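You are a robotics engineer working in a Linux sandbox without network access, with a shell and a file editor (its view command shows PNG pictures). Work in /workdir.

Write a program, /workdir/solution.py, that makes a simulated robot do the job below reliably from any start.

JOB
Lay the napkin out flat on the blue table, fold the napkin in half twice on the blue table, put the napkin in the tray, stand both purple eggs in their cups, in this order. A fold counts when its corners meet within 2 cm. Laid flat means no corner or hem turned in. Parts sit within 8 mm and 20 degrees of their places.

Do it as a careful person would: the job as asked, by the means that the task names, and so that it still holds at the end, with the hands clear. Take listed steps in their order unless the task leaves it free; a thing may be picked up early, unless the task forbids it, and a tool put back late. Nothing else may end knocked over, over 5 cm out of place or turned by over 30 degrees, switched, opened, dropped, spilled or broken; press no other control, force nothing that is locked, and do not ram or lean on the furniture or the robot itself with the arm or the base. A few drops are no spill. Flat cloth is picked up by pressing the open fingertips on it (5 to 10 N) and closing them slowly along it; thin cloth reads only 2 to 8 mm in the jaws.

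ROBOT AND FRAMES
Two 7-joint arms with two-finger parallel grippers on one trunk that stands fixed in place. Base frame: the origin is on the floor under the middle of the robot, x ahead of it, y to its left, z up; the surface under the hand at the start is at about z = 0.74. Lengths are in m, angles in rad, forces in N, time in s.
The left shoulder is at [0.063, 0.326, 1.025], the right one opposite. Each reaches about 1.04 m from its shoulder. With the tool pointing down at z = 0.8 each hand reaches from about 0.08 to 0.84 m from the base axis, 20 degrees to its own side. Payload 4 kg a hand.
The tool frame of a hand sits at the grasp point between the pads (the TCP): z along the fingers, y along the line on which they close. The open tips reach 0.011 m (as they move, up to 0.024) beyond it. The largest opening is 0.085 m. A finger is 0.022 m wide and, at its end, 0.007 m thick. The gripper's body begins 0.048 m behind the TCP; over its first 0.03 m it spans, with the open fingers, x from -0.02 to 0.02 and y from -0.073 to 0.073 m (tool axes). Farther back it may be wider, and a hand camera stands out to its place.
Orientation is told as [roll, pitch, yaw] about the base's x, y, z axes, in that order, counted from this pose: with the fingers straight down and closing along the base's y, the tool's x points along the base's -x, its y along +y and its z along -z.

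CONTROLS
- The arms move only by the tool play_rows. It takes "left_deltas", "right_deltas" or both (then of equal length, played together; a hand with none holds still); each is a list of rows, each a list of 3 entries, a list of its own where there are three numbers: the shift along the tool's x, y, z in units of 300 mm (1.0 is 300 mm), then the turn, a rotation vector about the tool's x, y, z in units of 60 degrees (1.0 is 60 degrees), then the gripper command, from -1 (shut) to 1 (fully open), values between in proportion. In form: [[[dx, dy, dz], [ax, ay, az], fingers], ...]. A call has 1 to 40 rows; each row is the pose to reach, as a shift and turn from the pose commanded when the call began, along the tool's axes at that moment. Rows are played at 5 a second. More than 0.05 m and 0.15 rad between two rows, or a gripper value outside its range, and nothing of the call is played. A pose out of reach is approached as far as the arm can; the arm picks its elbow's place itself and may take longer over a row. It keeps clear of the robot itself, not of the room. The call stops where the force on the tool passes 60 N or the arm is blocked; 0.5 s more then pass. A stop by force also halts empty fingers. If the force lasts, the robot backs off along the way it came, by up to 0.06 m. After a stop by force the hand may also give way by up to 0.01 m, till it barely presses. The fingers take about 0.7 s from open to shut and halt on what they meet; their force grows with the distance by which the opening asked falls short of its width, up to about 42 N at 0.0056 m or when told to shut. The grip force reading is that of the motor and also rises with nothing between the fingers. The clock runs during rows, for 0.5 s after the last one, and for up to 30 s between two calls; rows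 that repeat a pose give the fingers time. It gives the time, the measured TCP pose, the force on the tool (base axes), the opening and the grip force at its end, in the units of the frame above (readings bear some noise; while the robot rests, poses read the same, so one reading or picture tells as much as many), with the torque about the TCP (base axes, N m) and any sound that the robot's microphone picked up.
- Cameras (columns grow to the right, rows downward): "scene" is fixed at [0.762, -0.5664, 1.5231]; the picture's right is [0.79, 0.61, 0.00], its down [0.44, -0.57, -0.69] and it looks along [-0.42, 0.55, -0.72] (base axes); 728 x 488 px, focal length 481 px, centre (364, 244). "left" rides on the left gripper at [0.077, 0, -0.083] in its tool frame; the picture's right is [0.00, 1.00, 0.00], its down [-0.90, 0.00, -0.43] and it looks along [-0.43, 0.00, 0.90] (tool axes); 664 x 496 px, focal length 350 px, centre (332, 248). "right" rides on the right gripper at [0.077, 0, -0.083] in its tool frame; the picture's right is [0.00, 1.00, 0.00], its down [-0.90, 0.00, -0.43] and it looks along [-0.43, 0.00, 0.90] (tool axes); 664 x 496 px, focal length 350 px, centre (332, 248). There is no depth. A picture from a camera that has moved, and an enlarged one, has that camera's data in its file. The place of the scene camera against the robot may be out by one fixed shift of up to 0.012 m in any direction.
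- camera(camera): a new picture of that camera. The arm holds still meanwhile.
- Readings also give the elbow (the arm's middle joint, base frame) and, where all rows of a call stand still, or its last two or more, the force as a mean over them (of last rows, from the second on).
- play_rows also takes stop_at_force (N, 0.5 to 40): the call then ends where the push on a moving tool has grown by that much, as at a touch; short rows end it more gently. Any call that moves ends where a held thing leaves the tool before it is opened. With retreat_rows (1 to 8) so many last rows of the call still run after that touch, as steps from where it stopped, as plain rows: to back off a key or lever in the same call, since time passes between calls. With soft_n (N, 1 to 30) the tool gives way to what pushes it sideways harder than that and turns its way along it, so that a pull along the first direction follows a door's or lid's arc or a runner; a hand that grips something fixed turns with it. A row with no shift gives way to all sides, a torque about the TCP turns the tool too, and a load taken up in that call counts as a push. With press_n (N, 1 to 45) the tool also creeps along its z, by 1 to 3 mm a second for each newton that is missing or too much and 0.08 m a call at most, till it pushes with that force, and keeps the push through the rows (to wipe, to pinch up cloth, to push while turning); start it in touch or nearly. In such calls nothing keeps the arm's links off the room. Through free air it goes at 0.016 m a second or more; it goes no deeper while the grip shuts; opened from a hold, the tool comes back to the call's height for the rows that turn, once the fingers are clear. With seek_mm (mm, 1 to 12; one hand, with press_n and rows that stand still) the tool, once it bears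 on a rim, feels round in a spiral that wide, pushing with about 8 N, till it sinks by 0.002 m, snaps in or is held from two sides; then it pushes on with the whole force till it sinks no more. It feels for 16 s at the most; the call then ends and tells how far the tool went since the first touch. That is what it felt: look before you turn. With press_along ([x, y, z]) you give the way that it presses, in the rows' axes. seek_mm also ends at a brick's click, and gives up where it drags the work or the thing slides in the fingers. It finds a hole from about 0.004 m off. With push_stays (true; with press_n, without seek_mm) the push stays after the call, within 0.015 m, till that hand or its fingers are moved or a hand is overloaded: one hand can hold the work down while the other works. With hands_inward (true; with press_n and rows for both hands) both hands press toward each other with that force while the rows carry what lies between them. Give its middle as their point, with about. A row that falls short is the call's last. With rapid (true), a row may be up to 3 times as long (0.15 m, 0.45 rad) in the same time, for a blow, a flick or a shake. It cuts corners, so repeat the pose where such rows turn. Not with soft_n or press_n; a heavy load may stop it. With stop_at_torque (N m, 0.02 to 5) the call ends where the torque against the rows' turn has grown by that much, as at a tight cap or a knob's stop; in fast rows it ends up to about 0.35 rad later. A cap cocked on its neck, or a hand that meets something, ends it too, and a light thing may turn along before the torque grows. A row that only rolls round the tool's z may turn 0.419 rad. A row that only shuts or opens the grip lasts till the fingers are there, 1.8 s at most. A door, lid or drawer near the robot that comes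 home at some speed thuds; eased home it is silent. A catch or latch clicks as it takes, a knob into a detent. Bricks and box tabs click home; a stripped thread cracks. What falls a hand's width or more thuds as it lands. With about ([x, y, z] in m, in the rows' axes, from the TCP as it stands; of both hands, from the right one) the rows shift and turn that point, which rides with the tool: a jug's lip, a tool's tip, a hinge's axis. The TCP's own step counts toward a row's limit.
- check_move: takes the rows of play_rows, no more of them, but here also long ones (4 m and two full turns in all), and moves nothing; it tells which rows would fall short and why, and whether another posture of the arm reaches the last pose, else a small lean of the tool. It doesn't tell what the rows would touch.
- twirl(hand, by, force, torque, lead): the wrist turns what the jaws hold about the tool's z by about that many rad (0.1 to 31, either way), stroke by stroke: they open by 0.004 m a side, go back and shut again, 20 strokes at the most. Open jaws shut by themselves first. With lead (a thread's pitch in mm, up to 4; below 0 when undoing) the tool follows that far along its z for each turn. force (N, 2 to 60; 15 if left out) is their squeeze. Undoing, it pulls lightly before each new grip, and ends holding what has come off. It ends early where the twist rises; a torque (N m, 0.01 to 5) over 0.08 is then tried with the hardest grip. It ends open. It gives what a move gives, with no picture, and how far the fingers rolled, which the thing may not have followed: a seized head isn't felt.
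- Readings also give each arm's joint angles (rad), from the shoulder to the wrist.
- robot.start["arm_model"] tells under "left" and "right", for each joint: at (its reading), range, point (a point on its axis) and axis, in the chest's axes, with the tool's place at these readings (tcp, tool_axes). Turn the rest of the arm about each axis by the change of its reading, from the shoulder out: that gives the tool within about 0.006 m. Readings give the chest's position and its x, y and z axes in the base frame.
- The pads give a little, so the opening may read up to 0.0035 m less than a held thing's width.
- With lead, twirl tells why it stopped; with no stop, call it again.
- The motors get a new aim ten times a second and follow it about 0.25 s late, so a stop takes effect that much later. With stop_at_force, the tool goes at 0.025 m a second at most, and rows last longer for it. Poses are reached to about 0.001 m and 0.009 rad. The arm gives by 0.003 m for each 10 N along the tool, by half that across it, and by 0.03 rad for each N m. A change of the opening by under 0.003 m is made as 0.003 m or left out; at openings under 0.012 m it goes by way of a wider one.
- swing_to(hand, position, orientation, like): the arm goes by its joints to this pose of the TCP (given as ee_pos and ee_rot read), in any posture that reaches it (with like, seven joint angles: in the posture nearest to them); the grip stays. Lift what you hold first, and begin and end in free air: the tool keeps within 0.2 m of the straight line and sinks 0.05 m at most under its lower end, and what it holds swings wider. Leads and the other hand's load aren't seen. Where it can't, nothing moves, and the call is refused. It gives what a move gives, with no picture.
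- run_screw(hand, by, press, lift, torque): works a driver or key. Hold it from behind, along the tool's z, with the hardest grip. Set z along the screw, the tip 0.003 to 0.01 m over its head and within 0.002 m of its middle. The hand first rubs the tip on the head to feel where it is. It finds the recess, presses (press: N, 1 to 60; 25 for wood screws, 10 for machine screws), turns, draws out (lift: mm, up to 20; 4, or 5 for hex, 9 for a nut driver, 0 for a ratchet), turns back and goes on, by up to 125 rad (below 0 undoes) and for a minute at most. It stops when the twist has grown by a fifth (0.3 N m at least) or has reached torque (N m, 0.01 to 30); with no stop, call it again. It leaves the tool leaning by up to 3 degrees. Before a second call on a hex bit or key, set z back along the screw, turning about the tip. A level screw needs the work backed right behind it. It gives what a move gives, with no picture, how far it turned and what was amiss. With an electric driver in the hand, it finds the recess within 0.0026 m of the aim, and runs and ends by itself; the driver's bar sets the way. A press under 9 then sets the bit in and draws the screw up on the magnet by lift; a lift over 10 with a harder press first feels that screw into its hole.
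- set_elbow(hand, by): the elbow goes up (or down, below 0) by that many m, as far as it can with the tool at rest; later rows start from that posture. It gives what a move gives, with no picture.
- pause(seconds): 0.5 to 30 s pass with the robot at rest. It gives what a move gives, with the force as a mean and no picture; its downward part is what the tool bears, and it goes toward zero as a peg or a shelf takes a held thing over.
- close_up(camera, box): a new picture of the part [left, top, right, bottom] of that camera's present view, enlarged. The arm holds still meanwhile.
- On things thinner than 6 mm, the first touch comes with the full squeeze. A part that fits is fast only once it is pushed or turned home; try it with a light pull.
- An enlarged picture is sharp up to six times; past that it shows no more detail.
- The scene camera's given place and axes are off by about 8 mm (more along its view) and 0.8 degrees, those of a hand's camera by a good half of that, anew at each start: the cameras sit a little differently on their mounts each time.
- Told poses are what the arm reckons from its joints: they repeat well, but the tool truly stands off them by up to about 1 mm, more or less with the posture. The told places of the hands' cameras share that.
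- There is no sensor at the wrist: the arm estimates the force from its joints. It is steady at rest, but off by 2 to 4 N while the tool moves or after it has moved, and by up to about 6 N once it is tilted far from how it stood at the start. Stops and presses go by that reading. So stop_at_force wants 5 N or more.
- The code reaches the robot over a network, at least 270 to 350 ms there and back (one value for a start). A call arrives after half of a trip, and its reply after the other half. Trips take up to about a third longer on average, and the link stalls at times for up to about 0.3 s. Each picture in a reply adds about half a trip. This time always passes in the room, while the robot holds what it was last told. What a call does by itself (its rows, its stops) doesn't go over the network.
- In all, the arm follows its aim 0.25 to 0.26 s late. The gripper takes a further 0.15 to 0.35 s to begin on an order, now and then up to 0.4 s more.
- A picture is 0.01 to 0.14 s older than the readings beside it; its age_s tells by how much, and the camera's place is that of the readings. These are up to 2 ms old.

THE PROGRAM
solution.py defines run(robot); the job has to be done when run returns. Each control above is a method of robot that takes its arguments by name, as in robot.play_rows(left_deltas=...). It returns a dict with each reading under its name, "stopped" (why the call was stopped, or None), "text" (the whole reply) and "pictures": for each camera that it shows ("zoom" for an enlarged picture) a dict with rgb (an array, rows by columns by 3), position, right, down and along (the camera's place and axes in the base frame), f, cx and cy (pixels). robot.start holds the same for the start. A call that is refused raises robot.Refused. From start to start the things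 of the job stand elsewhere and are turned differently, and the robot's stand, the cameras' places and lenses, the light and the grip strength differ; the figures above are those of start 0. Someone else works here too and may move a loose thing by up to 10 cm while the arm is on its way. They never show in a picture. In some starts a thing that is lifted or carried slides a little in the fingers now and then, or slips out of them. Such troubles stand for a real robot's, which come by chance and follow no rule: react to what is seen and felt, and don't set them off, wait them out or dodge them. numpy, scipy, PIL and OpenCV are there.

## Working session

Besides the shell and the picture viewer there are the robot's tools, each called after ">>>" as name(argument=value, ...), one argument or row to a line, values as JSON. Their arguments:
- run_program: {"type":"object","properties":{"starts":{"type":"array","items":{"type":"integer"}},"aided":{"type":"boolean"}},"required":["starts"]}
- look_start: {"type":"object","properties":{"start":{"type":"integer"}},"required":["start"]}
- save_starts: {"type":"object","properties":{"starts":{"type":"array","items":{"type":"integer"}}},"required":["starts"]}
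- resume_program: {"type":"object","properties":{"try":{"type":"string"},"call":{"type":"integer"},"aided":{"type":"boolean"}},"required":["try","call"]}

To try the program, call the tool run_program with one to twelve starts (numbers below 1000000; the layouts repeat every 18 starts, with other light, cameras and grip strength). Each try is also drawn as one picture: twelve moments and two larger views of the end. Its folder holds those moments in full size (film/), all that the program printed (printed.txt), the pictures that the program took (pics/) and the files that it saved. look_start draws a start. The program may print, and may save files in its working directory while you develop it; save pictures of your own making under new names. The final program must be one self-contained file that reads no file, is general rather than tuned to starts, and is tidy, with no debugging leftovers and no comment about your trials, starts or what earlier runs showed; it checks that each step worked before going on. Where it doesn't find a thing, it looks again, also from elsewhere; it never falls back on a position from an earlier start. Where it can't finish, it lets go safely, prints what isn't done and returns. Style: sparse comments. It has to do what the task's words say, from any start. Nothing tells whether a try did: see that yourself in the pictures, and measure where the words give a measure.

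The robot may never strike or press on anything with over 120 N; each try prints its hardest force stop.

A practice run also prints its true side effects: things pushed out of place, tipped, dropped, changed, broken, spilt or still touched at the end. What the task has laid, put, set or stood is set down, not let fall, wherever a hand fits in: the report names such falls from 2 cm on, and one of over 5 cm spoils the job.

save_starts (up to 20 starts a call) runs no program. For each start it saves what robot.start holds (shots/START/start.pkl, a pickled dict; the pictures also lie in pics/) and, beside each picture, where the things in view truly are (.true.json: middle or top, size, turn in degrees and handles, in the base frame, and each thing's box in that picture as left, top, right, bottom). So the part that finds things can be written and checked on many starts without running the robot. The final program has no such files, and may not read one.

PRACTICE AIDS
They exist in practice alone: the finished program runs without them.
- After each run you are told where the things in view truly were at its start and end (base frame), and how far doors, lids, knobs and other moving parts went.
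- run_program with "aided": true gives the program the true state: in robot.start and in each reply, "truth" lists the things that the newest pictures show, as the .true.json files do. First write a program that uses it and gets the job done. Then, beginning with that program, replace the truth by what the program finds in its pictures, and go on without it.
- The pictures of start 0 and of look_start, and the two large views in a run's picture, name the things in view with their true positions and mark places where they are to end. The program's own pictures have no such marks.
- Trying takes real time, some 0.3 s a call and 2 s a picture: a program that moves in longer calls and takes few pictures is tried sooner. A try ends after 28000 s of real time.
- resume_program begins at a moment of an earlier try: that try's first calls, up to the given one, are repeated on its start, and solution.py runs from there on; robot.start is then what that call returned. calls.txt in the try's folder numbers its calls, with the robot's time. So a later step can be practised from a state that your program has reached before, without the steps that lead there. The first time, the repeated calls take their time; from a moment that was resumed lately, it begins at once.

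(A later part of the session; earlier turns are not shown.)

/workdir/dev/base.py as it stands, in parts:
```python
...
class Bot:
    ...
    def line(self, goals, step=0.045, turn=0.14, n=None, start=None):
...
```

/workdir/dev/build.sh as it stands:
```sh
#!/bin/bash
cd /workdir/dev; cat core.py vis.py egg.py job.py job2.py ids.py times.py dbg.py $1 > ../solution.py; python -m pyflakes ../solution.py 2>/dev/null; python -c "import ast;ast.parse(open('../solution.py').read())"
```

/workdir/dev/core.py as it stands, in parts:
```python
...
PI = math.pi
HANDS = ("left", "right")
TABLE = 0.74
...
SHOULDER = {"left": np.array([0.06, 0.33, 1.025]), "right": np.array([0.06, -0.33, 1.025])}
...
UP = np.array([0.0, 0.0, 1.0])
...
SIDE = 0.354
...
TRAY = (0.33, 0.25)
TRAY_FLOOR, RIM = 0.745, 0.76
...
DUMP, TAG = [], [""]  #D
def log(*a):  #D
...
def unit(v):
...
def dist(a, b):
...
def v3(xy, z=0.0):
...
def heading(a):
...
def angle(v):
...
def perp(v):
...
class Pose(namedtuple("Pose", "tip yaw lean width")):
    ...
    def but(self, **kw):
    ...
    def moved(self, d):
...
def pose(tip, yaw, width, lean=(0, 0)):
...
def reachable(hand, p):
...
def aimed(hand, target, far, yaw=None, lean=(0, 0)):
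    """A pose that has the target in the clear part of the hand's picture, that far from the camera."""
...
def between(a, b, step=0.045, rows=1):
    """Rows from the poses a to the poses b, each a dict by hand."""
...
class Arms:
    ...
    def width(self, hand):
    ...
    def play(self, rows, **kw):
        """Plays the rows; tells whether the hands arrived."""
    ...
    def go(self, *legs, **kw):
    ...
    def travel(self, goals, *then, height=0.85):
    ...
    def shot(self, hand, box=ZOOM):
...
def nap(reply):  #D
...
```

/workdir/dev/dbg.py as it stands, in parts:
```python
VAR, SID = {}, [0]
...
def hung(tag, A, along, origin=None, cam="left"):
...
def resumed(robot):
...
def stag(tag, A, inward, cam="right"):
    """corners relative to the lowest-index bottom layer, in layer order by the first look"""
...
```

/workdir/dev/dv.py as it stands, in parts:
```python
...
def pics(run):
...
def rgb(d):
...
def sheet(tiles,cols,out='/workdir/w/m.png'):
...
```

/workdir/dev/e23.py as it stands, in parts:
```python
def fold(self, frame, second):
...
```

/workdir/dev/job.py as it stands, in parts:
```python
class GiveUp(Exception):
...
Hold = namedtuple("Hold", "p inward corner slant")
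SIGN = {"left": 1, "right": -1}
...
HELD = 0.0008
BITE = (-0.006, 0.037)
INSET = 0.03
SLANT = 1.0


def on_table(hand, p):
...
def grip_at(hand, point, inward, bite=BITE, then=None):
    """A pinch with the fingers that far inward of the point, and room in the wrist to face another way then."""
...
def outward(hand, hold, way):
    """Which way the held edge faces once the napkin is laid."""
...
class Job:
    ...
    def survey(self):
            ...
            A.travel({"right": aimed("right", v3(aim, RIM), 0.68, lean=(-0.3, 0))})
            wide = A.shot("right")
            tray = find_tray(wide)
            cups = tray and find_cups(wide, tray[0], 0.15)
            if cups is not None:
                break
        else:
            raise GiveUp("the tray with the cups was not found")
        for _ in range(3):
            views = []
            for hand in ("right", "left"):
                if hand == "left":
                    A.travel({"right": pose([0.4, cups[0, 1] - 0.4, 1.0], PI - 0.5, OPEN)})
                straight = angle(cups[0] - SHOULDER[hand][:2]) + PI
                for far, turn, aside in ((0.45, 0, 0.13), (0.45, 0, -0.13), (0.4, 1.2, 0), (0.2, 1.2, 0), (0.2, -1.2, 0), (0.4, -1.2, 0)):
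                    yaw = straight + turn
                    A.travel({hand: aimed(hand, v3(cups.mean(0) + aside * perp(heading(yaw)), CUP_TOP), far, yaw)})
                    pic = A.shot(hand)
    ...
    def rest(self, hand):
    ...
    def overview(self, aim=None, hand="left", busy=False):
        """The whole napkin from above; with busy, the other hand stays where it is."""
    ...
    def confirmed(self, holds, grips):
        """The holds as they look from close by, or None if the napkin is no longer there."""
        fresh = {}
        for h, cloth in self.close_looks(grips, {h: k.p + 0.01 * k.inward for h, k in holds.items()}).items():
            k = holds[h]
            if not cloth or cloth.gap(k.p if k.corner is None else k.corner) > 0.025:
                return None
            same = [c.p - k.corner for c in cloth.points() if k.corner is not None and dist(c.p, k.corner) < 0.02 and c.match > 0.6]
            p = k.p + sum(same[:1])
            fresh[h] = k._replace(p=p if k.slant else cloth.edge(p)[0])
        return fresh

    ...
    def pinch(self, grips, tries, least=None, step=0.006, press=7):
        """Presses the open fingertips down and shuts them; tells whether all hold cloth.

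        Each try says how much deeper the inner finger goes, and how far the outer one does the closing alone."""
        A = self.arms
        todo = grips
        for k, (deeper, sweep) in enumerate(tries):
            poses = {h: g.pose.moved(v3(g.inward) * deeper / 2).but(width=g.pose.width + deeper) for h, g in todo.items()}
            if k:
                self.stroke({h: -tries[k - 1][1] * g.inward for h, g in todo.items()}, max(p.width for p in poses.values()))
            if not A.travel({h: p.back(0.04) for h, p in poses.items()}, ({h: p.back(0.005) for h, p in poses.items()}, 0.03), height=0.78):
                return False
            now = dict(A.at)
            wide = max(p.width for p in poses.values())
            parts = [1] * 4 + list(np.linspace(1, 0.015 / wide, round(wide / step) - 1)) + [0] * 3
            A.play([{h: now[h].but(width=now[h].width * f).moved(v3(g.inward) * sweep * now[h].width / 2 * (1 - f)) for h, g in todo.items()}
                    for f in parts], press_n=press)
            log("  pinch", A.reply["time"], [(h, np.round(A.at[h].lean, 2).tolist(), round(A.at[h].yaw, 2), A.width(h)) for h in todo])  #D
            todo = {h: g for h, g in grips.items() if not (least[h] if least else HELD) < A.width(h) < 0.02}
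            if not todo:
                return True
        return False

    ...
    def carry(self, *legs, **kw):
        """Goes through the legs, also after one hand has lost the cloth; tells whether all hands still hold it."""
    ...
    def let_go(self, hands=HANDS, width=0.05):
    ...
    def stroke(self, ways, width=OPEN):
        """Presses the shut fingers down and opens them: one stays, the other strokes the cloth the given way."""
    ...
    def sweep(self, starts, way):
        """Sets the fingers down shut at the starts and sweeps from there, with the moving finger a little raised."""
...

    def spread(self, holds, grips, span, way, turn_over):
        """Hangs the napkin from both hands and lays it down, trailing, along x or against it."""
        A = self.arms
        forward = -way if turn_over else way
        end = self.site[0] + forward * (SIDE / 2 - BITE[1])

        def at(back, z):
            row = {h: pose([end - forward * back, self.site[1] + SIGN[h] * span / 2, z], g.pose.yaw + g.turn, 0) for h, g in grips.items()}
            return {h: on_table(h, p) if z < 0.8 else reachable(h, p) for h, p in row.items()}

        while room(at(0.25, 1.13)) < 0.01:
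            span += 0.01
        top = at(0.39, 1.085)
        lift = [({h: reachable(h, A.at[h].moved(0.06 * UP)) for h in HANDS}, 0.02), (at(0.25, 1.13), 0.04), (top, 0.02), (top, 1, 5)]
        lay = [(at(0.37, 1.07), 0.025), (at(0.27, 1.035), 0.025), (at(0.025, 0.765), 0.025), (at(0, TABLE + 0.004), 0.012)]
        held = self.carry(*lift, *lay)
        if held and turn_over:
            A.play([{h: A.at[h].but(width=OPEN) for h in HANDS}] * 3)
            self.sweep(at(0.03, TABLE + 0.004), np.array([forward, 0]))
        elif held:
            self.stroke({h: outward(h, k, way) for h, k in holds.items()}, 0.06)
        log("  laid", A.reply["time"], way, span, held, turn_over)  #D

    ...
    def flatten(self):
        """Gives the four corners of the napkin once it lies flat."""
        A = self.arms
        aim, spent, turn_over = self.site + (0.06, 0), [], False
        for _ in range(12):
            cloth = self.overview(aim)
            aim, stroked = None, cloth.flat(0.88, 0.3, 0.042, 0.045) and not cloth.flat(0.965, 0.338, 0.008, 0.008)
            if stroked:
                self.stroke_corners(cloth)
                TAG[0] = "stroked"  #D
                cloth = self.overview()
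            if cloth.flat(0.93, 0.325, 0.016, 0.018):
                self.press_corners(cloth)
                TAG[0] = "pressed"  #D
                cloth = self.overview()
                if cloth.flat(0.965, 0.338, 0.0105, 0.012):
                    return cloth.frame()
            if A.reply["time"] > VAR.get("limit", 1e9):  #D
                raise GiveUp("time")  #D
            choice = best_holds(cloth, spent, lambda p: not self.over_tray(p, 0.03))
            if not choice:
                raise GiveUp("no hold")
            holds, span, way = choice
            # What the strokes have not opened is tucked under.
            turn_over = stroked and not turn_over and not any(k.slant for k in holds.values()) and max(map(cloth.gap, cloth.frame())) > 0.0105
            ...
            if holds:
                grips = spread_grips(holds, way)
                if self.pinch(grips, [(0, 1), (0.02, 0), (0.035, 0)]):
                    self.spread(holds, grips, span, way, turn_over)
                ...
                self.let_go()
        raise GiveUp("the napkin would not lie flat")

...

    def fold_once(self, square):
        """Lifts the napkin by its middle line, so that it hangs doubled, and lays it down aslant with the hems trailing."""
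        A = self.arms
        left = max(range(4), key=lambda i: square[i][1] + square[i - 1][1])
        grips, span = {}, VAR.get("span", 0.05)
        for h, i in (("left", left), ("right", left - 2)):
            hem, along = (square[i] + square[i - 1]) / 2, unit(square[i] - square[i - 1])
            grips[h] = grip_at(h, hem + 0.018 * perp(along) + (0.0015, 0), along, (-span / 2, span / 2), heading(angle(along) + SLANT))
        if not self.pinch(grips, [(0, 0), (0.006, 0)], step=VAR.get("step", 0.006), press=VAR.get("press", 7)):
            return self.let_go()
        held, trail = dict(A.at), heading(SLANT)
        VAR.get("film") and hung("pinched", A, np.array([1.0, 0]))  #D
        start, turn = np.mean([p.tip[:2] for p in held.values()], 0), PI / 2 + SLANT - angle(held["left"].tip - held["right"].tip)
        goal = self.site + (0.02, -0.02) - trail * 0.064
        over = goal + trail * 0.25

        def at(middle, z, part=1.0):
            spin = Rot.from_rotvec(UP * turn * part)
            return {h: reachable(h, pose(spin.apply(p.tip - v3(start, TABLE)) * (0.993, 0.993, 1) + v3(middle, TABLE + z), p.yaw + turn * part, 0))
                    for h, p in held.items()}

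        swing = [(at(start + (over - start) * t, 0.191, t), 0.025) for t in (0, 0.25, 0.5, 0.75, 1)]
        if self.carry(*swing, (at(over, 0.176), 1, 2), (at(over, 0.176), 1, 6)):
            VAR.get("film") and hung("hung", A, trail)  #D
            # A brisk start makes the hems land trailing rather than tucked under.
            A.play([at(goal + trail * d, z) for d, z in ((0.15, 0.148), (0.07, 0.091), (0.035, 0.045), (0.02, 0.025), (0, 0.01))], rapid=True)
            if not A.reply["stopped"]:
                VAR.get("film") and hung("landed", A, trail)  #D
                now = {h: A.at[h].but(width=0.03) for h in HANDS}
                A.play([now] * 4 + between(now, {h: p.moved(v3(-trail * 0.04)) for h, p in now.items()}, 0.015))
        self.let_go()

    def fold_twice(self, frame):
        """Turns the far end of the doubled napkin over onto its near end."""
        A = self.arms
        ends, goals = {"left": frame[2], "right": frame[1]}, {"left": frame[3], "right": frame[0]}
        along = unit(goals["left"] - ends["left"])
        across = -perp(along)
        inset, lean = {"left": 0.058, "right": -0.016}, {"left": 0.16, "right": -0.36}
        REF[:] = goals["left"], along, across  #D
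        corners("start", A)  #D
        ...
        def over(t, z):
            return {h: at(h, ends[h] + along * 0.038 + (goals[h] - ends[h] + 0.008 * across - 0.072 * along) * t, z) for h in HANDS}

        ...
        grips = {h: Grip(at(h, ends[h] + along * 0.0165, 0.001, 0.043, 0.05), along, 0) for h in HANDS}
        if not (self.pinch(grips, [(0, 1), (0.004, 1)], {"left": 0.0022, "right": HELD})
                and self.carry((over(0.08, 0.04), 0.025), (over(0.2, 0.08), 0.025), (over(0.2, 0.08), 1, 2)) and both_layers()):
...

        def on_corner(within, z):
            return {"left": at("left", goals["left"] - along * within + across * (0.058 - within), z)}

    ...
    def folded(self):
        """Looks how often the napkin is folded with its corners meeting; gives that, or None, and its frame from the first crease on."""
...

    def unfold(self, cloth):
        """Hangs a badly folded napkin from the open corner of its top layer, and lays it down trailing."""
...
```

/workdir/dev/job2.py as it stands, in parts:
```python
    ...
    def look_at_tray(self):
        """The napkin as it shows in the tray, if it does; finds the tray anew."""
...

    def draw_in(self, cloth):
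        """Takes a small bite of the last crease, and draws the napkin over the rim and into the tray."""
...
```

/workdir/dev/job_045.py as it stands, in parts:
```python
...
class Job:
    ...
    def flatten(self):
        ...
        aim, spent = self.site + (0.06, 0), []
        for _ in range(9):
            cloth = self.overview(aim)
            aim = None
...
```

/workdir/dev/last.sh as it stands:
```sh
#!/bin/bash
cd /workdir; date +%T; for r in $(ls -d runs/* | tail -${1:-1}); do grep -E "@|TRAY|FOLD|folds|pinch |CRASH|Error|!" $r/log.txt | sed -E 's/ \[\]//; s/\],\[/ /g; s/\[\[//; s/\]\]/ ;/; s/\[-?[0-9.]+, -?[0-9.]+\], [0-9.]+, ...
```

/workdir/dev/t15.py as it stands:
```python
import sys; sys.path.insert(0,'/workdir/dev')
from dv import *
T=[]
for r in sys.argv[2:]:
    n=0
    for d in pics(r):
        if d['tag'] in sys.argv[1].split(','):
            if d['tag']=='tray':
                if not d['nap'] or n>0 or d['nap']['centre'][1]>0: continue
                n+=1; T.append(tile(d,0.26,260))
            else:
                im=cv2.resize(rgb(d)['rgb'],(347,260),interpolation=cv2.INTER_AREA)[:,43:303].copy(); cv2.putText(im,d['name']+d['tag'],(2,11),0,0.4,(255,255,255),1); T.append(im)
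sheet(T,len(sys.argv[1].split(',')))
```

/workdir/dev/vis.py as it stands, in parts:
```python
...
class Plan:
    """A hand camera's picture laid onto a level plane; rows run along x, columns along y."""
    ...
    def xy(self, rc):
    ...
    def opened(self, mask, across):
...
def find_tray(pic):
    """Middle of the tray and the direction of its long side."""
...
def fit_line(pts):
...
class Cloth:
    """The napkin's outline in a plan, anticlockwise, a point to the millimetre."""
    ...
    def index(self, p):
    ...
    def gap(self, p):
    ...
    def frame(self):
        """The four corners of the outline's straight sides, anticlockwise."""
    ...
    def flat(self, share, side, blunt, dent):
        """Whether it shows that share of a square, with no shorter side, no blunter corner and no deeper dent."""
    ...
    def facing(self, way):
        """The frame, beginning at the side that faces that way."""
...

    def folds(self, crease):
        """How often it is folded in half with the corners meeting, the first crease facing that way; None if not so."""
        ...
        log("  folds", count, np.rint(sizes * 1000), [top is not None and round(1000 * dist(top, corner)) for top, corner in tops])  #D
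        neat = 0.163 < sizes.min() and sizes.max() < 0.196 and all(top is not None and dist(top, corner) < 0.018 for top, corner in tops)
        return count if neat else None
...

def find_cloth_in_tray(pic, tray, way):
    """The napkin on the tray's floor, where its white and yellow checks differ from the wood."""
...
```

```bash
cd /workdir/dev; cp job.py job_v57.py; cp job2.py job2_v57.py; ls; python - <<'E'
import re
s=open('job.py').read()
def rep(a,b,n=1):
    global s
    assert s.count(a)>=1,a
    s=s.replace(a,b) if n==0 else s.replace(a,b,n)

# pinch: tries with (outer, inner, sweep)
rep('''        Each try says how much deeper the inner finger goes, and how far the outer one does the closing alone."""''',
    '''        Each try says how much wider the outer and the inner finger start, and whether the outer one does the closing alone."""''')
rep('''        for k, (deeper, sweep) in enumerate(tries):
            poses = {h: g.pose.moved(v3(g.inward) * deeper / 2).but(width=g.pose.width + deeper) for h, g in todo.items()}
            if k:
                self.stroke({h: -tries[k - 1][1] * g.inward for h, g in todo.items()}, max(p.width for p in poses.values()))''',
'''        for k, (outer, inner, sweep) in enumerate(tries):
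            poses = {h: g.pose.moved(v3(g.inward) * (inner - outer) / 2).but(width=g.pose.width + outer + inner) for h, g in todo.items()}
            if k:
                self.stroke({h: -tries[k - 1][2] * g.inward for h, g in todo.items()}, max(p.width for p in poses.values()))''')
rep("[(0, 1), (0.02, 0), (0.035, 0)]","[(0, 0, 1), (0, 0.02, 0), (0, 0.035, 0)]")

# spread with a deeper hold
rep('''    def spread(self, holds, grips, span, way, turn_over):
        """Hangs the napkin from both hands and lays it down, trailing, along x or against it."""''',
'''    def spread(self, holds, grips, span, way, turn_over, flap=0.0):
        """Hangs the napkin from both hands and lays it down, trailing, along x or against it."""''')
rep("end = self.site[0] + forward * (SIDE / 2 - BITE[1])","end = self.site[0] + forward * (SIDE / 2 - BITE[1] - flap)")
rep('''        def at(back, z):
            row = {h: pose([end''','''        def at(back, z):
            back, z = (back - flap, z - flap) if z > 0.8 else (back, z)
            row = {h: pose([end''')
rep("self.sweep(at(0.03, TABLE + 0.004)","self.sweep(at(0.03 + flap, TABLE + 0.004)")

rep('''        """Gives the four corners of the napkin once it lies flat."""''','''        """Gives the four corners of the napkin once it lies flat, or None if it will not."""''')
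rep("for _ in range(12):\n            cloth = self.overview(aim)","for _ in range(9):\n            cloth = self.overview(aim)")
rep('''            if A.reply["time"] > VAR.get("limit", 1e9):  #D
                raise GiveUp("time")  #D
''','''            if A.reply["time"] > VAR.get("limit", 1e9):  #D
                raise GiveUp("time")  #D
''')
rep('''            if not choice:
                raise GiveUp("no hold")''','''            if not choice or A.reply["time"] > PATIENCE:
                break''')
rep('''        raise GiveUp("the napkin would not lie flat")''','''        return None''')
rep("SLANT = 1.0\n","SLANT = 1.0\nPATIENCE = 2000\n")

a=s.index("    def fold_once(self, square):"); b=s.index("    def fold_twice(self")
s=s[:a]+'''    def fold_once(self, square):
        """Lifts the napkin by its middle line, so that it hangs doubled, and lays it down aslant with the hems trailing."""
        A = self.arms
        left = max(range(4), key=lambda i: square[i][1] + square[i - 1][1])
        grips = {}
        for h, i in (("left", left), ("right", left - 2)):
            hem, along = (square[i] + square[i - 1]) / 2, unit(square[i] - square[i - 1])
            grips[h] = grip_at(h, hem + 0.018 * perp(along) + (0.0015, 0), along, (-0.0125, 0.0125), heading(angle(along) + SLANT))
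        if not self.pinch(grips, [(w, w, 0) for w in (0, 0.003, 0.007, 0.013)], step=0.003, press=10):
            return self.let_go()
        held, trail = dict(A.at), heading(SLANT)
        VAR.get("film") and hung("pinched", A, np.array([1.0, 0]))  #D
        start, turn = np.mean([p.tip[:2] for p in held.values()], 0), PI / 2 + SLANT - angle(held["left"].tip - held["right"].tip)
        goal = self.site + (0.02, -0.02) - trail * 0.068
        # The left hand has to reach the far end upright for the second fold.
        goal[0] -= np.clip(dist(goal + (0.19, 0), SHOULDER["left"][:2]) - 0.675, 0, 0.022)
        over = goal + trail * 0.25

        def at(middle, z, part=1.0):
            spin = Rot.from_rotvec(UP * turn * part)
            return {h: reachable(h, pose(spin.apply(p.tip - v3(start, TABLE)) * (0.993, 0.993, 1) + v3(middle, TABLE + z), p.yaw + turn * part, 0))
                    for h, p in held.items()}

        swing = [(at(start + (over - start) * t, 0.197, t), 0.025) for t in (0, 0.25, 0.5, 0.75, 1)]
        if (self.carry((at(start, 0.006, 0), 0.002), (at(start, 0.006, 0), 1, 3)) and self.carry((at(start, 0.04, 0), 0.02))
                and self.carry(*swing, (at(over, 0.183), 1, 2), (at(over, 0.183), 1, 6))):
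            VAR.get("film") and hung("hung", A, trail)  #D
            log("  hung", [A.width(h) for h in HANDS])  #D
            # A brisk start makes the hems land trailing rather than tucked under.
            A.play([at(goal + trail * d, z) for d, z in ((0.15, 0.154), (0.07, 0.095), (0.035, 0.047), (0.02, 0.025), (0, 0.008))], rapid=True)
            if not A.reply["stopped"]:
                VAR.get("film") and hung("landed", A, trail)  #D
                now = {h: A.at[h].but(width=0.03) for h in HANDS}
                A.play([now] * 4 + between(now, {h: p.moved(v3(-trail * 0.04)) for h, p in now.items()}, 0.015))
        self.let_go()

'''+s[b:]

rep('''    def fold_twice(self, frame):
        """Turns the far end of the doubled napkin over onto its near end."""''','''    def fold_twice(self, frame, within):
        """Turns the far end of the doubled napkin over onto its near end, the left hand that far within the open side."""''')
rep('''{"left": 0.058, "right": -0.016}''','''{"left": within, "right": -0.016}''')
rep("0.008 * across - 0.072 * along","0.0095 * across - 0.068 * along")
rep('''self.pinch(grips, [(0, 1), (0.004, 1)], {"left": 0.0022, "right": HELD})''','''self.pinch(grips, [(0, 0, 1)], {"left": 0.0022, "right": HELD})''')
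rep('''        def on_corner(within, z):
            return {"left": at("left", goals["left"] - along * within + across * (0.058 - within), z)}''',
'''        def on_corner(d, z):
            return {"left": at("left", goals["left"] - along * d + across * (within - d), z)}''')

a=s.index("    def unfold(self, cloth):")
s=s[:a]+'''    def open_up(self, frame):
        """Hangs a napkin that is folded once from its top layer, and lays it down on its other face."""
        along = unit(frame[3] - frame[2])
        holds = {h: Hold(p - SIGN[h] * INSET * along, perp(along), None, 0) for h, p in zip(HANDS, frame[:1:-1])}
        grips = {h: grip_at(h, k.p, k.inward, (0.026, 0.058), -outward(h, k, 1)) for h, k in holds.items()}
        if self.pinch(grips, [(0, 0, 0), (0, 0.006, 0), (0, 0.015, 0)]):
            self.spread(holds, grips, SIDE - 2 * INSET - 0.005, 1, True, 0.021)
        self.let_go()

    def shake_out(self, cloth):
        """Hangs the napkin from the top layer near its open corner, and lays it down trailing."""
        A = self.arms
        corner = cloth.line[np.argmax(cloth.line @ heading(2.0))]
        inward = unit(cloth.middle - corner)
        grip = grip_at("left", corner + 0.048 * inward if cloth.gap(corner) < 0.03 and cloth.true[cloth.index(corner)] else cloth.middle, inward, (-0.017, 0.017))
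        grip = grip._replace(pose=grip.pose.moved((TRAY_FLOOR - TABLE) * UP))

        def at(t, z):
            return {"left": reachable("left", pose(v3(self.site + t * heading(0.85), z), grip.pose.yaw, 0))}

        A.travel({"right": self.rest("right")})
        if self.pinch({"left": grip}, [(0, 0, 0), (0, 0.004, 0), (0, 0.015, 0)]):
            up = [({"left": reachable("left", A.at["left"].moved(z * UP))}, step) for z, step in ((0.06, 0.02), (0.44, 0.04))]
            self.carry(*up, (at(-0.2, 1.2), 0.03), (at(-0.2, 1.2), 1, 4), (at(-0.1, 1.12), 0.03), (at(0.17, 0.78), 0.03), (at(0.2, 0.75), 0.015))
        self.let_go(["left"])

    def fold_napkin(self):
        """Gives the napkin once it lies folded twice; begins anew where a fold does not come out right."""
        while self.arms.reply["time"] < PATIENCE:
            square = self.flatten()
            if square is not None:
                self.fold_once(square)
            folds, cloth = self.folded()
            if VAR.pop("redo", 0):  #D
                folds = None  #D
            for within in (0.058, 0.04, 0.064):
                if folds == 1 and square is not None:
                    self.fold_twice(cloth.facing(-heading(SLANT)), within)
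                    folds, cloth = self.folded()
            if folds == 2 and square is not None:
                return cloth
            log("REDO", self.arms.reply["time"])  #D
            if cloth.doubled(-heading(SLANT)):
                self.open_up(cloth.facing(-heading(SLANT)))
            elif square is None or cloth.area < 0.6 * SIDE ** 2:
                self.shake_out(cloth)
        raise GiveUp("the napkin would not fold with its corners meeting")
'''
s=s.replace(" if cloth.gap(corner) < 0.03 and cloth.true"," if cloth.true")
open('job.py','w').write(s)

s=open('vis.py').read()
rep('''    def folds(self, crease):''','''    def doubled(self, crease):
        """Whether it has about the shape of the napkin folded once, the crease facing that way."""
        f = self.facing(crease)
        sides = np.linalg.norm(np.roll(f, -1, 0) - f, axis=1)
        return abs(sides / (2, 1, 2, 1) - SIDE / 2).max() < 0.03 and perp(unit(f[0] - f[1])) @ crease > 0.9

    def folds(self, crease):''')
rep('''            for _ in range(3):
                middle, way, _ = fit_line(part)''','''            part = part if len(part) > 20 else np.linspace(p, q)
            for _ in range(3):
                middle, way, _ = fit_line(part)''')
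a=s.index("def find_cloth_in_tray")
s=s[:a]+'''def find_cloth_in_tray(pic, tray, way, hand=(0, 0)):
    """The napkin on the tray's floor, where its white and yellow checks differ from the wood, but for the part round the hand."""
    plan = Plan(pic, tray - 0.22, tray + 0.22, TRAY_FLOOR + 0.005)
    u, v = (plan.grid - tray) @ way, (plan.grid - tray) @ perp(way)
    floor = plan.seen & (abs(u) < TRAY[0] / 2 - 0.012) & (abs(v) < TRAY[1] / 2 - 0.012)
    yellow = plan.opened(floor & (plan.warm > np.median(plan.warm[floor]) + 0.15), 0.005)
    white = plan.opened(floor & (plan.warm < np.median(plan.warm[floor]) - 0.12), 0.005)
    white &= (u < 0.095) | (abs(v) > 0.07)
    checked = cv2.morphologyEx((yellow | white).astype(np.uint8), cv2.MORPH_CLOSE, np.ones((31, 31))) > 0
    blobs = plan.blobs(checked & (np.linalg.norm(plan.grid - hand, axis=2) > 0.06), 0.01)
    return Cloth(plan, ndimage.binary_fill_holes(blobs[0]), floor) if blobs else None
'''
open('vis.py','w').write(s)

s=open('job2.py').read()
a=s.index("    def draw_in(self"); b=s.index("    # Eggs")
s=s[:a]+'''    def steer(self, pull, lead):
        """Moves the held tip until the napkin's middle, that far behind it, lies on the tray's."""
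        A = self.arms
        A.travel({"left": aimed("left", v3(self.tray, RIM), 0.55, lean=(-0.15, 0.45))}, height=1.0)
        aside = 0
        for _ in range(3):
            TAG[0] = "steer"  #D
            pic, now = A.shot("left"), A.at["right"]
            cloth = find_cloth_in_tray(pic, self.tray, self.tray_way, now.tip[:2])
            if not cloth:
                break
            off = self.tray - now.tip[:2] - lead * unit(cloth.middle - now.tip[:2])
            held_off(A, off)  #D
            if np.linalg.norm(off) < 0.003 or np.linalg.norm(off) > 0.04:
                break
            # The napkin swings as it follows, so its middle makes only a part of a sideways step.
            step = np.clip(aside + P.get("gain", 2) * off @ perp(pull), -0.022, 0.022) - aside
            aside += step
            if not A.go(({"right": now.moved(v3(off @ pull * pull + step * perp(pull))).but(yaw=now.yaw + step / 0.16)}, 0.006, 3)):
                break

    def draw_in(self, cloth):
        """Pinches the napkin's folded tip and draws it over the rim, toward the tray's far right corner."""
        A = self.arms
        f = cloth.facing(-heading(SLANT))
        inward, pull = unit(f[3] - f[1]), unit(self.tray_way - perp(self.tray_way))
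        point = f[1] + 0.012 * inward
        grip, lead = grip_at("right", point, perp(inward), (-0.026, 0.026), perp(-pull)), dist(point, f.mean(0))
        end = (lead - 0.008) * heading(-PI / 4 - 0.08)

        def at(xy, z, turn):
            place = self.tray + xy[0] * self.tray_way + xy[1] * perp(self.tray_way)
            return {"right": reachable("right", pose(v3(place, z), grip.pose.yaw + grip.turn + turn, 0))}

        if self.pinch({"right": grip}, [(0, 0, 0), (0.007, 0.007, 0)], press=4):
            stag("t.pinched", A, inward, "left")  #D
            if self.carry(({"right": A.at["right"].moved(0.02 * UP)}, 0.012), (at((-0.03, 0.2), 0.765, -0.8), 0.012, 6),
                          (at((-0.04, 0.16), 0.79, -0.8), 0.015), (at((-0.045, 0.05), 0.79, -0.8), 0.015), (at((-0.04, -0.028), 0.775, -0.4), 0.015),
                          (at(end + (-0.028, 0.008), 0.76, 0.1), 0.015), (at(end, 0.751, 0), 0.01)):
                self.steer(pull, lead)
        self.let_go(["right"], 0.04)

    def into_tray(self):
        """Folds the napkin and brings it into the tray; takes it out again if it does not lie well there."""
        cloth = self.fold_napkin()
        while self.arms.reply["time"] < PATIENCE + 200:
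            self.look_at_tray()
            self.draw_in(cloth)
            inside = self.look_at_tray()
            if inside and dist(inside.middle, self.tray) < 0.008 and inside.folds(-perp(self.tray_way)) == 2:
                return
            if VAR.get("accept") and inside:  #D
                return log("REJECT")  #D
            folds, cloth = (None, inside) if inside else self.folded()
            if folds != 2:
                self.shake_out(cloth)
                cloth = self.fold_napkin()
        raise GiveUp("the napkin would not go into the tray")

'''+s[b:]
open('job2.py','w').write(s)
E
cat >> dbg.py <<'E'


P = {}


def held_off(A, off):
    T, tr = nap(A.seen), next((t for t in A.seen.get("truth", []) if "tray" in t["name"]), None)
    if T and tr:
        c = np.array((tr.get("centre") or tr.get("top") or tr["top_centre"])[:2])
        C = np.array(T["own_corners"])
        log("  @held", "gap", round(1000 * max(dist(p, q) for p in C for q in C)), "true", np.rint((np.array(T["centre"][:2]) - c) * 1000), "seen", np.rint(-off * 1000), "yaw", T.get("yaw"))
    else:
        log("  @held seen", np.rint(-off * 1000))
E
cat > e30.py <<'E'


def main(robot):
    J, A = resumed(robot)
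    cloth = J.overview()
    J.look_at_tray()
    J.draw_in(cloth)
    inside = J.look_at_tray()
    log("folds", inside.folds(-perp(J.tray_way)), inside.chain)
E
./build.sh e30.py; find /workdir -name mk.py
```

```text
base.py
build.sh
chain.py
core.py
crop.py
cy.py
dbg.py
dv.py
e1.py
e10.py
e11.py
e12.py
e13.py
e14.py
e15.py
e16.py
e17.py
e18.py
e19.py
e2.py
e20.py
e21.py
e22.py
e23.py
e24.py
e25.py
e26.py
e27.py
e28.py
e29.py
e3.py
e4.py
e5.py
e6.py
e7.py
e8.py
e9.py
egg.py
egg_old.py
el.sh
fl.sh
ids.py
job.py
job2.py
job2_052.py
job2_old.py
job2_v53.py
job2_v57.py
job_021.py
job_045.py
job_047.py
job_052.py
job_old.py
job_v53.py
job_v57.py
last.sh
lg.sh
log.txt
m1.py
m2.py
m3.py
m4.py
m5.py
mk.py
mkres.py
mock.py
mont.py
pl.py
pts.py
rb.sh
sm.sh
stack.py
stag.txt
t1.py
t10.py
t11.py
t12.py
t13.py
t14.py
t15.py
t16.py
t17.py
t2.py
t3.py
t4.py
t5.py
t6.py
t7.py
t8.py
t9.py
tail.py
times.py
tops.py
util.py
vis.py
vis0.py
vis_052.py
x.py
/workdir/dev/mk.py
```

>>> resume_program(
  try="057_start18",
  call=90,
  aided=true,
)

```text
start 18: the program ran to its end; ended at 277 s after 17 calls; force stops 0; side effects: none; picture: runs/065_start18/film.png
truly, at the start (base frame, m): napkin middle [0.569, 0.157, 0.756], its own corners [[0.532, 0.148, 0.741], [0.465, 0.186, 0.754], [0.565, 0.277, 0.741], [0.7, 0.075, 0.741]], 31% lying open; blue table top [0.597, 0.298, 0.74], turned 90.0 degrees; breakfast tray top [0.452, -0.18, 0.745], turned -90.0 degrees; purple egg middle [0.382, -0.395, 0.775], turned 90.0 degrees; purple egg middle [0.45, -0.395, 0.775], turned 90.0 degrees; double egg cup middle [0.575, -0.18, 0.76], turned 90.0 degrees; tray middle [0.452, -0.18, 0.75], turned -90.0 degrees; drying stand middle [0.416, -0.395, 0.747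], turned 180.0 degrees; green iced cake middle [0.417, 0.5, 0.752], turned -175.0 degrees
truly, at the end (base frame, m): napkin middle [0.449, -0.181, 0.748], its own corners [[0.381, -0.084, 0.754], [0.376, -0.087, 0.746], [0.373, -0.088, 0.746], [0.376, -0.086, 0.749]], 26% lying open; blue table top [0.597, 0.298, 0.74], turned 90.0 degrees; breakfast tray top [0.451, -0.182, 0.745], turned -90.0 degrees; purple egg middle [0.382, -0.395, 0.775], turned 90.0 degrees; purple egg middle [0.45, -0.395, 0.775], turned 90.0 degrees
truly, parts that move: pink cake box right side turns from 90 (shut) to 0 (open) degrees: 0 at the start, 0 to 0 on the way, 0 at the end; pink cake box right front ear turns from 90 (shut) to 0 (open) degrees: -0 at the start, -0 to -0 on the way, -0 at the end; pink cake box right back ear turns from 90 (shut) to 0 (open) degrees: 0 at the start, 0 to 0 on the way, 0 at the end; pink cake box front wall turns from 90 (shut) to 0 (open) degrees: -0 at the start, -0 to -0 on the way, -0 at the end; pink cake box wall top turns from 90 (shut) to 0 (open) degrees: -0 at the start, -0 to -0 on the way, -0 at the end; pink cake box inner wall turns from 90 (shut) to 0 (open) degrees: 0 at the start, 0 to 0 on the way, 0 at the end; pink cake box back wall turns from 90 (shut) to 0 (open) degrees: -0 at the start, -0 to -0 on the way, -0 at the end
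```

```bash
cd /workdir; dev/last.sh; python dev/t15.py steer,tray $(ls -d runs/* | tail -1)
```

```text
20:55:21
  pinch 251.0 [('right', 0.0016)]
  @t.pinched 5,-6,9 0,0,0 6,2,0 6,-1,4 ; 12 [0.0016]
  @held gap 12 true [-6.0, 10.0] seen [-2.0, 9.0] yaw None
  @held gap 12 true [-2.0, 1.0] seen [2.0, 1.0] yaw None
TRAY 276.4 gap 12 open 0.26 true off [-2.0, 1.0] seen [1.0, 1.0]
  folds 2 [171.0, 167.0, 172.0, 176.0] [1]
folds 2 [0.9904818136916044, 0.9911261584440287, 0.9918783460689725, 0.9905915516647107, 0.9900102563736312, 0.9896213063182573, 0
```

View /workdir/w/m.png

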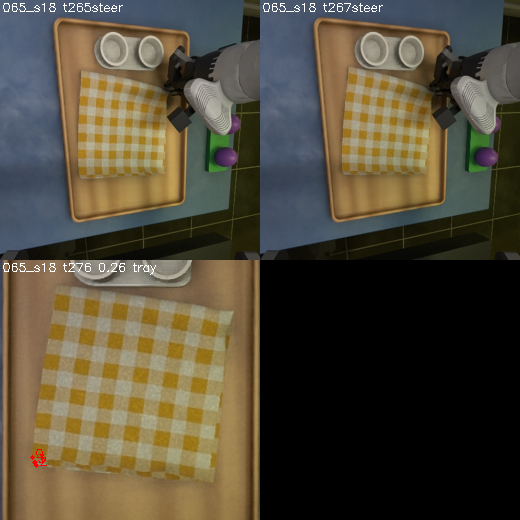

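>>> resume_program(
  try="057_start27",
  call=90,
  aided=true,
)

```text
start 27: the program ran to its end; ended at 308 s after 17 calls; force stops 0; side effects: none; picture: runs/066_start27/film.png
truly, at the start (base frame, m): napkin middle [0.484, 0.236, 0.755], its own corners [[0.448, 0.221, 0.741], [0.393, 0.289, 0.745], [0.506, 0.329, 0.741], [0.594, 0.114, 0.741]], 32% lying open; blue table top [0.547, 0.398, 0.74], turned 90.0 degrees; breakfast tray top [0.402, -0.08, 0.745], turned -90.0 degrees; purple egg middle [0.264, -0.277, 0.761], turned 26.0 degrees; purple egg middle [0.595, -0.292, 0.761], turned 42.0 degrees; double egg cup middle [0.525, -0.08, 0.76], turned 90.0 degrees; tray middle [0.402, -0.08, 0.75], turned -90.0 degrees; green iced cake middle [0.367, 0.6, 0.752], turned -175.0 degrees; drying stand middle [0.437, -0.265, 0.747], turned -180.0 degrees; pink cake box right back ear middle [0.488, 0.692, 0.741], turned to 0.0 degrees (shut 90.0, open 0.0); pink cake box right lid wing middle [0.574, 0.702, 0.741], turned to 0.0 degrees (shut 90.0, open 0.0); pink cake box right side middle [0.4, 0.692, 0.741], turned to 0.0 degrees (shut 90.0, open 0.0); pink cake box right front ear middle [0.31, 0.692, 0.741], turned to -0.0 degrees (shut 90.0, open 0.0); pink cake box lid middle [0.572, 0.8, 0.741], turned to -0.0 degrees (shut 90.0, open 0.0); pink cake box back wall middle [0.489, 0.8, 0.741], turned to -0.0 degrees (shut 90.0, open 0.0); pink cake box lid flap middle [0.65, 0.8, 0.741], turned to 0.0 degrees (shut 90.0, open 0.0)
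truly, at the end (base frame, m): napkin middle [0.405, -0.08, 0.749], its own corners [[0.343, 0.015, 0.753], [0.336, 0.022, 0.746], [0.334, 0.021, 0.747], [0.338, 0.017, 0.751]], 25% lying open; blue table top [0.547, 0.398, 0.74], turned 90.0 degrees; breakfast tray top [0.402, -0.08, 0.745], turned -90.0 degrees; purple egg middle [0.264, -0.277, 0.761], turned 26.0 degrees; purple egg middle [0.595, -0.292, 0.761], turned 42.0 degrees; green iced cake middle [0.367, 0.6, 0.752], turned -175.0 degrees; pink cake box right side middle [0.4, 0.692, 0.741], turned to 0.0 degrees (shut 90.0, open 0.0); pink cake box right back ear middle [0.488, 0.692, 0.741], turned to 0.0 degrees (shut 90.0, open 0.0); pink cake box right front ear middle [0.31, 0.692, 0.741], turned to -0.0 degrees (shut 90.0, open 0.0); pink cake box middle [0.4, 0.8, 0.741], turned -90.0 degrees; pink cake box right lid wing middle [0.574, 0.702, 0.741], turned to 0.0 degrees (shut 90.0, open 0.0); pink cake box back wall middle [0.489, 0.8, 0.741], turned to -0.0 degrees (shut 90.0, open 0.0); pink cake box front wall middle [0.312, 0.8, 0.741], turned to -0.0 degrees (shut 90.0, open 0.0); pink cake box wall top middle [0.287, 0.8, 0.741], turned to -0.0 degrees (shut 90.0, open 0.0); pink cake box lid middle [0.572, 0.8, 0.741], turned to -0.0 degrees (shut 90.0, open 0.0); pink cake box inner wall middle [0.263, 0.8, 0.741], turned to 0.0 degrees (shut 90.0, open 0.0)
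truly, parts that move: pink cake box right back ear turns from 90 (shut) to 0 (open) degrees: 0 at the start, 0 to 0 on the way, 0 at the end; pink cake box right lid wing turns from 90 (shut) to 0 (open) degrees: 0 at the start, 0 to 0 on the way, 0 at the end; pink cake box right side turns from 90 (shut) to 0 (open) degrees: 0 at the start, 0 to 0 on the way, 0 at the end; pink cake box right front ear turns from 90 (shut) to 0 (open) degrees: -0 at the start, -0 to -0 on the way, -0 at the end; pink cake box lid turns from 90 (shut) to 0 (open) degrees: -0 at the start, -0 to -0 on the way, -0 at the end; pink cake box back wall turns from 90 (shut) to 0 (open) degrees: -0 at the start, -0 to -0 on the way, -0 at the end; pink cake box lid flap turns from 90 (shut) to 0 (open) degrees: 0 at the start, 0 to 0 on the way, 0 at the end; pink cake box front wall turns from 90 (shut) to 0 (open) degrees: -0 at the start, -0 to -0 on the way, -0 at the end
```

```bash
cd /workdir; dev/last.sh
```

```text
20:59:16
  pinch 279.4 [('right', 0.002)]
  @t.pinched -3,-4,8 0,0,0 6,0,1 2,-1,6 ; 13 [0.002]
  @held gap 13 true [1.0, 9.0] seen [-3.0, 8.0] yaw None
  @held gap 14 true [4.0, 1.0] seen [1.0, 0.0] yaw None
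TRAY 306.7 gap 12 open 0.25 true off [3.0, 0.0] seen [1.0, 1.0]
  folds 2 [160.0, 160.0, 175.0, 174.0] [5]
folds None [0.9742101739914683, 0.9728246673115081, 0.9865461898174817, 0.9872068379966418, 0.98829414842274, 0.9877583890821282, 
```

```bash
cd /workdir; cat > dev/t18.py <<'E'
import sys; sys.path.insert(0,'/workdir/dev')
from dv import *
def log(*a): print(*a)
T=[]
for r in sys.argv[1:]:
    for d in pics(r):
        if d['tag']=='tray' and d['nap'] and d['nap']['centre'][1]<0.0 and d['pic']['position'][2]>1.15:
            pic=rgb(d); t=find_tray(pic); c=t and find_cloth_in_tray(pic,*t)
            if not c: continue
            C=np.array(d['nap']['own_corners'])
            print(d['name'],'gap',round(1000*max(dist(p,q) for p in C for q in C)),np.rint(1000*(np.array(d['nap']['centre'][:2])-c.middle)),end=' '); k=c.folds(-perp(t[1]))
            im=np.ascontiguousarray(c.plan.rgb.clip(0,255).astype('u1'))
            for p in c.line: im[tuple(((p-c.plan.lo)/0.001).astype(int))]=(255,0,0)
            for p in c.frame(): cv2.circle(im,tuple(int(x) for x in ((p-c.plan.lo)/0.001)[::-1]),2,(0,0,255),-1)
            T.append(im[90:350,90:350][::-1,::-1]); break
sheet(T,4)
E
python dev/t18.py runs/057_* runs/058* runs/059* runs/06[0-2]* runs/06[56]* 2>&1 | cut -c1-120
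```

```text
057_s18 t300 gap 37 [-1. -2.] 057_s20 t272 gap 40 [2. 0.] 057_s23 t684 gap 11 [4. 3.] 057_s25 t305 gap 27 [ 0. -2.] 057_
```

View /workdir/w/m.png

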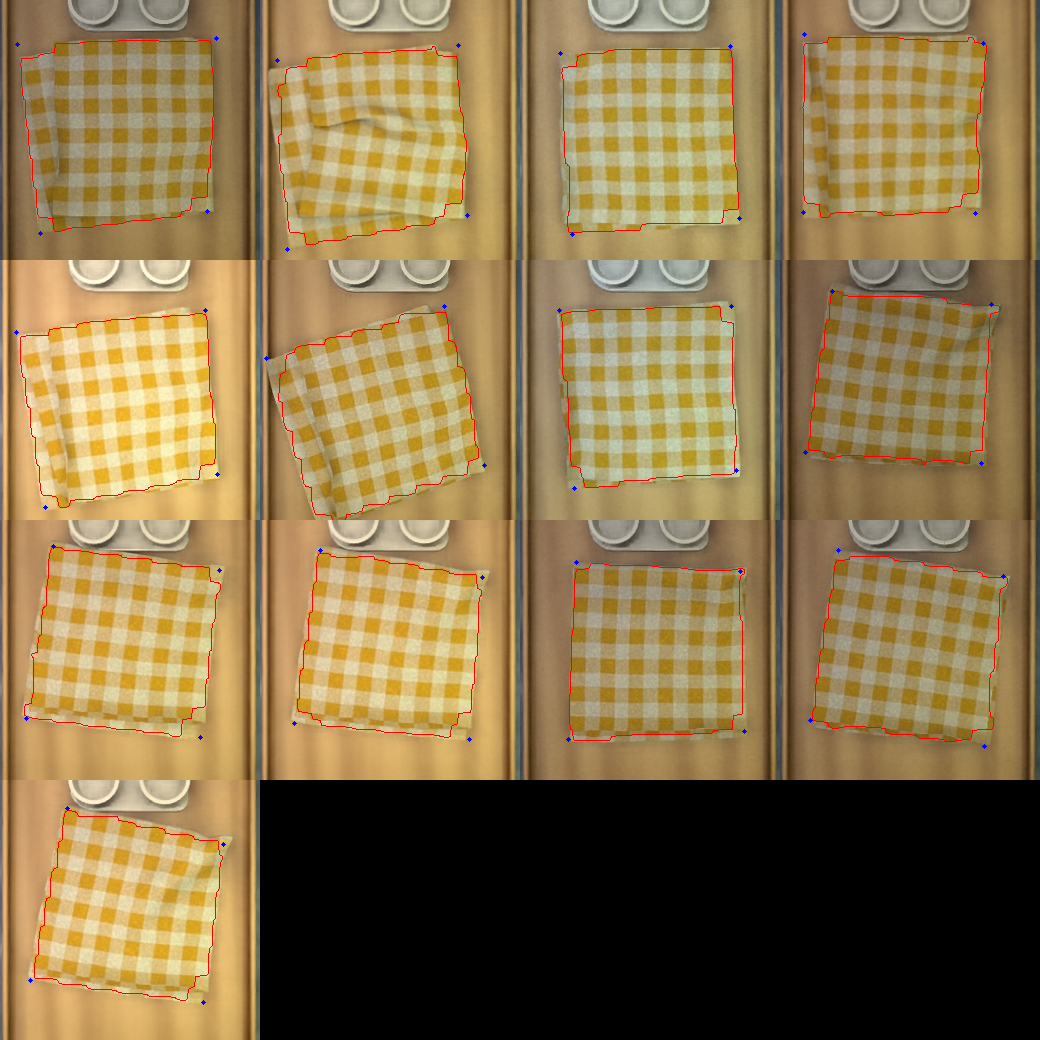

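```bash
cd /workdir; python - <<'E'
s=open('dev/vis.py').read()
a='''    return Cloth(plan, ndimage.binary_fill_holes(blobs[0]), floor) if blobs else None
'''
b='''    if not blobs:
        return None
    hull = cv2.convexHull(cv2.findNonZero(blobs[0].astype(np.uint8)))
    return Cloth(plan, cv2.fillConvexPoly(np.zeros(floor.shape, np.uint8), hull, 1) > 0, floor)
'''
assert a in s
open('dev/vis.py','w').write(s.replace(a,b))
E
sed -i 's/^def log(\*a): print(\*a)/import dv; dv.log=lambda *a: print(*a)/' dev/t18.py; python dev/t18.py runs/057_* runs/058* runs/059* runs/06[0-2]* runs/06[56]* 2>&1 | cut -c1-120
```

```text
057_s18 t300 gap 37 [-1. -2.]   folds 2 [174. 199. 193. 173.] [18]
057_s20 t272 gap 40 [ 2. -0.]   folds 2 [176. 187. 190. 183.] [False]
057_s23 t684 gap 11 [5. 3.]   folds 2 [176. 171. 184. 173.] [11]
057_s25 t305 gap 27 [ 1. -2.]   folds 2 [174. 185. 183. 174.] [8]
057_s27 t283 gap 30 [ 1. -2.]   folds 2 [166. 194. 184. 179.] [False]
057_s28 t301 gap 31 [-1. -2.]   folds 2 [171. 191. 184. 180.] [10]
057_s29 t758 gap 16 [2. 3.]   folds 2 [169. 176. 181. 166.] [10]
058_s18 t264 gap 13 [-2.  1.]   folds 2 [166. 171. 170. 177.] [7]
059_s27 t288 gap 15 [2. 1.]   folds 2 [173. 175. 176. 182.] [9]
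060_s27 t287 gap 13 [2. 1.]   folds 2 [167. 168. 177. 178.] [6]
061_s18 t262 gap 14 [-4. -1.]   folds 2 [164. 171. 182. 175.] [2]
065_s18 t276 gap 12 [-3.  3.]   folds 2 [172. 175. 179. 184.] [7]
066_s27 t307 gap 12 [ 2. -0.]   folds 2 [165. 164. 179. 177.] [5]
```

```bash
cd /workdir/dev; python - <<'E'
s=open('vis.py').read()
s=s.replace("def folds(self, crease):","def folds(self, crease, least=0.163, most=0.196):").replace("neat = 0.163 < sizes.min() and sizes.max() < 0.196 and","neat = least < sizes.min() and sizes.max() < most and")
open('vis.py','w').write(s)
s=open('job2.py').read()
s=s.replace("inside.folds(-perp(self.tray_way)) == 2","inside.folds(-perp(self.tray_way), 0.155, 0.19) == 2").replace('P.get("gain", 2)',"2")
open('job2.py','w').write(s)
E
cat mk.py; cat mock.py | head -80
```

```text
"""kinematic mock: mk.py sid 'code using J, A'"""
import pickle, json, sys, os, runpy, numpy as np, math
from scipy.spatial.transform import Rotation as Rot
F=np.diag([-1.,1,-1])
class Robot:
    class Refused(Exception): pass
    def __init__(s,n):
        s.start=pickle.load(open(f'/workdir/shots/{n}/start.pkl','rb')); s.r=dict(s.start,stopped=None,text='')
    def play_rows(s,rapid=False,**k):
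        for h in ('left','right'):
            rows=k.get(h+'_deltas')
            if not rows: continue
            assert len(rows)<=40
            R=Rot.from_euler('xyz',s.r[h+'_ee_rot']).as_matrix()@F; p=np.array(s.r[h+'_ee_pos']); q0,Q0=p,R; n=len(rows)
            for d,a,g in rows:
                q=p+R@np.array(d)*0.3; Q=R@Rot.from_rotvec(np.array(a)*math.pi/3).as_matrix()
                assert np.linalg.norm(q-q0)<0.05*(1+2*rapid) and Rot.from_matrix(Q0.T@Q).magnitude()<0.15*(1+2*rapid)
                q0,Q0=q,Q
            s.r[h+'_ee_pos']=q.tolist(); s.r[h+'_ee_rot']=Rot.from_matrix(Q@F).as_euler('xyz').tolist(); s.r[h+'_gripper_width']=max(0.003,(g+1)/2*0.085)
        s.r['time']+=n*0.2+0.9
        print(round(s.r['time'],1),n,*[np.round(s.r[h+'_ee_pos']+s.r[h+'_ee_rot']+[s.r[h+'_gripper_width']],3).tolist() for h in ('left','right') if h+'_deltas' in k],*[x for x in k if 'deltas' not in x])
        return dict(s.r)
    def swing_to(s,hand,position,orientation,like=None):
        s.r[hand+'_ee_pos']=position; s.r[hand+'_ee_rot']=orientation; return dict(s.r)
    def close_up(s,camera,box): return dict(pictures={'zoom':s.start['pictures'][camera]})
os.chdir('/tmp'); open('log.txt','w')
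G=runpy.run_path('/workdir/solution.py'); G=G['run'].__globals__
sid=int(sys.argv[1]); G['J']=J=G['Job'](Robot(sid)); G['A']=J.arms; G['quick'](J,sid); J.arms.seen={}
exec(sys.argv[2],G)
import pickle, json, sys, os, runpy, numpy as np, math
from scipy.spatial.transform import Rotation as Rot
F=np.diag([-1.,1,-1])
class Robot:
    class Refused(Exception): pass
    def __init__(s,n):
        s.start=pickle.load(open(f'/workdir/shots/{n}/start.pkl','rb'))
        s.truth=sum((json.load(open(f'/workdir/shots/{n}/pics/000_{c}.true.json'))['things'] for c in ('scene','right')),[])
        s.start['truth']=s.truth; s.r=dict(s.start); s.n=0
    def play_rows(s,**k):
        for h in ('left','right'):
            rows=k.get(h+'_deltas')
            if not rows: continue
            assert len(rows)<=40
            R=Rot.from_euler('xyz',s.r[h+'_ee_rot']).as_matrix()@F; p=np.array(s.r[h+'_ee_pos']); q0,Q0=p,R
            for d,a,g in rows:
                q=p+R@np.array(d)*0.3; Q=R@Rot.from_rotvec(np.array(a)*math.pi/3).as_matrix()
                assert np.linalg.norm(q-q0)<0.05 and Rot.from_matrix(Q0.T@Q).magnitude()<0.15
                q0,Q0=q,Q
            s.r[h+'_ee_pos']=q.tolist(); s.r[h+'_ee_rot']=Rot.from_matrix(Q@F).as_euler('xyz').tolist(); s.r[h+'_gripper_width']=max(0.002,(g+1)/2*0.085)
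        s.r['time']+=len(rows or k['left_deltas'])*0.2+0.9
        return dict(s.r)
    def swing_to(s,hand,position,orientation,like=None):
        s.r[hand+'_ee_pos']=position; s.r[hand+'_ee_rot']=orientation; return dict(s.r)
    def camera(s,camera):
        T=[t for t in s.truth if t['name']=='napkin'][0]; s.n+=1
        T.update(own_corners=[[.3,0,.74],[.3,.35,.74],[.65,.35,.74],[.65,0,.74]],lies_open=0.95,centre=[.475,.175,.74])
        return dict(pictures={camera:s.start['pictures'][camera]},truth=s.truth)
    def close_up(s,camera,box): return dict(pictures={'zoom':s.start['pictures'][camera]},truth=s.truth)
os.chdir('/tmp'); open('log.txt','w')
runpy.run_path('/workdir/solution.py')['run'](Robot(int(sys.argv[1])))
print(open('log.txt').read()[-int(sys.argv[2]):])
```

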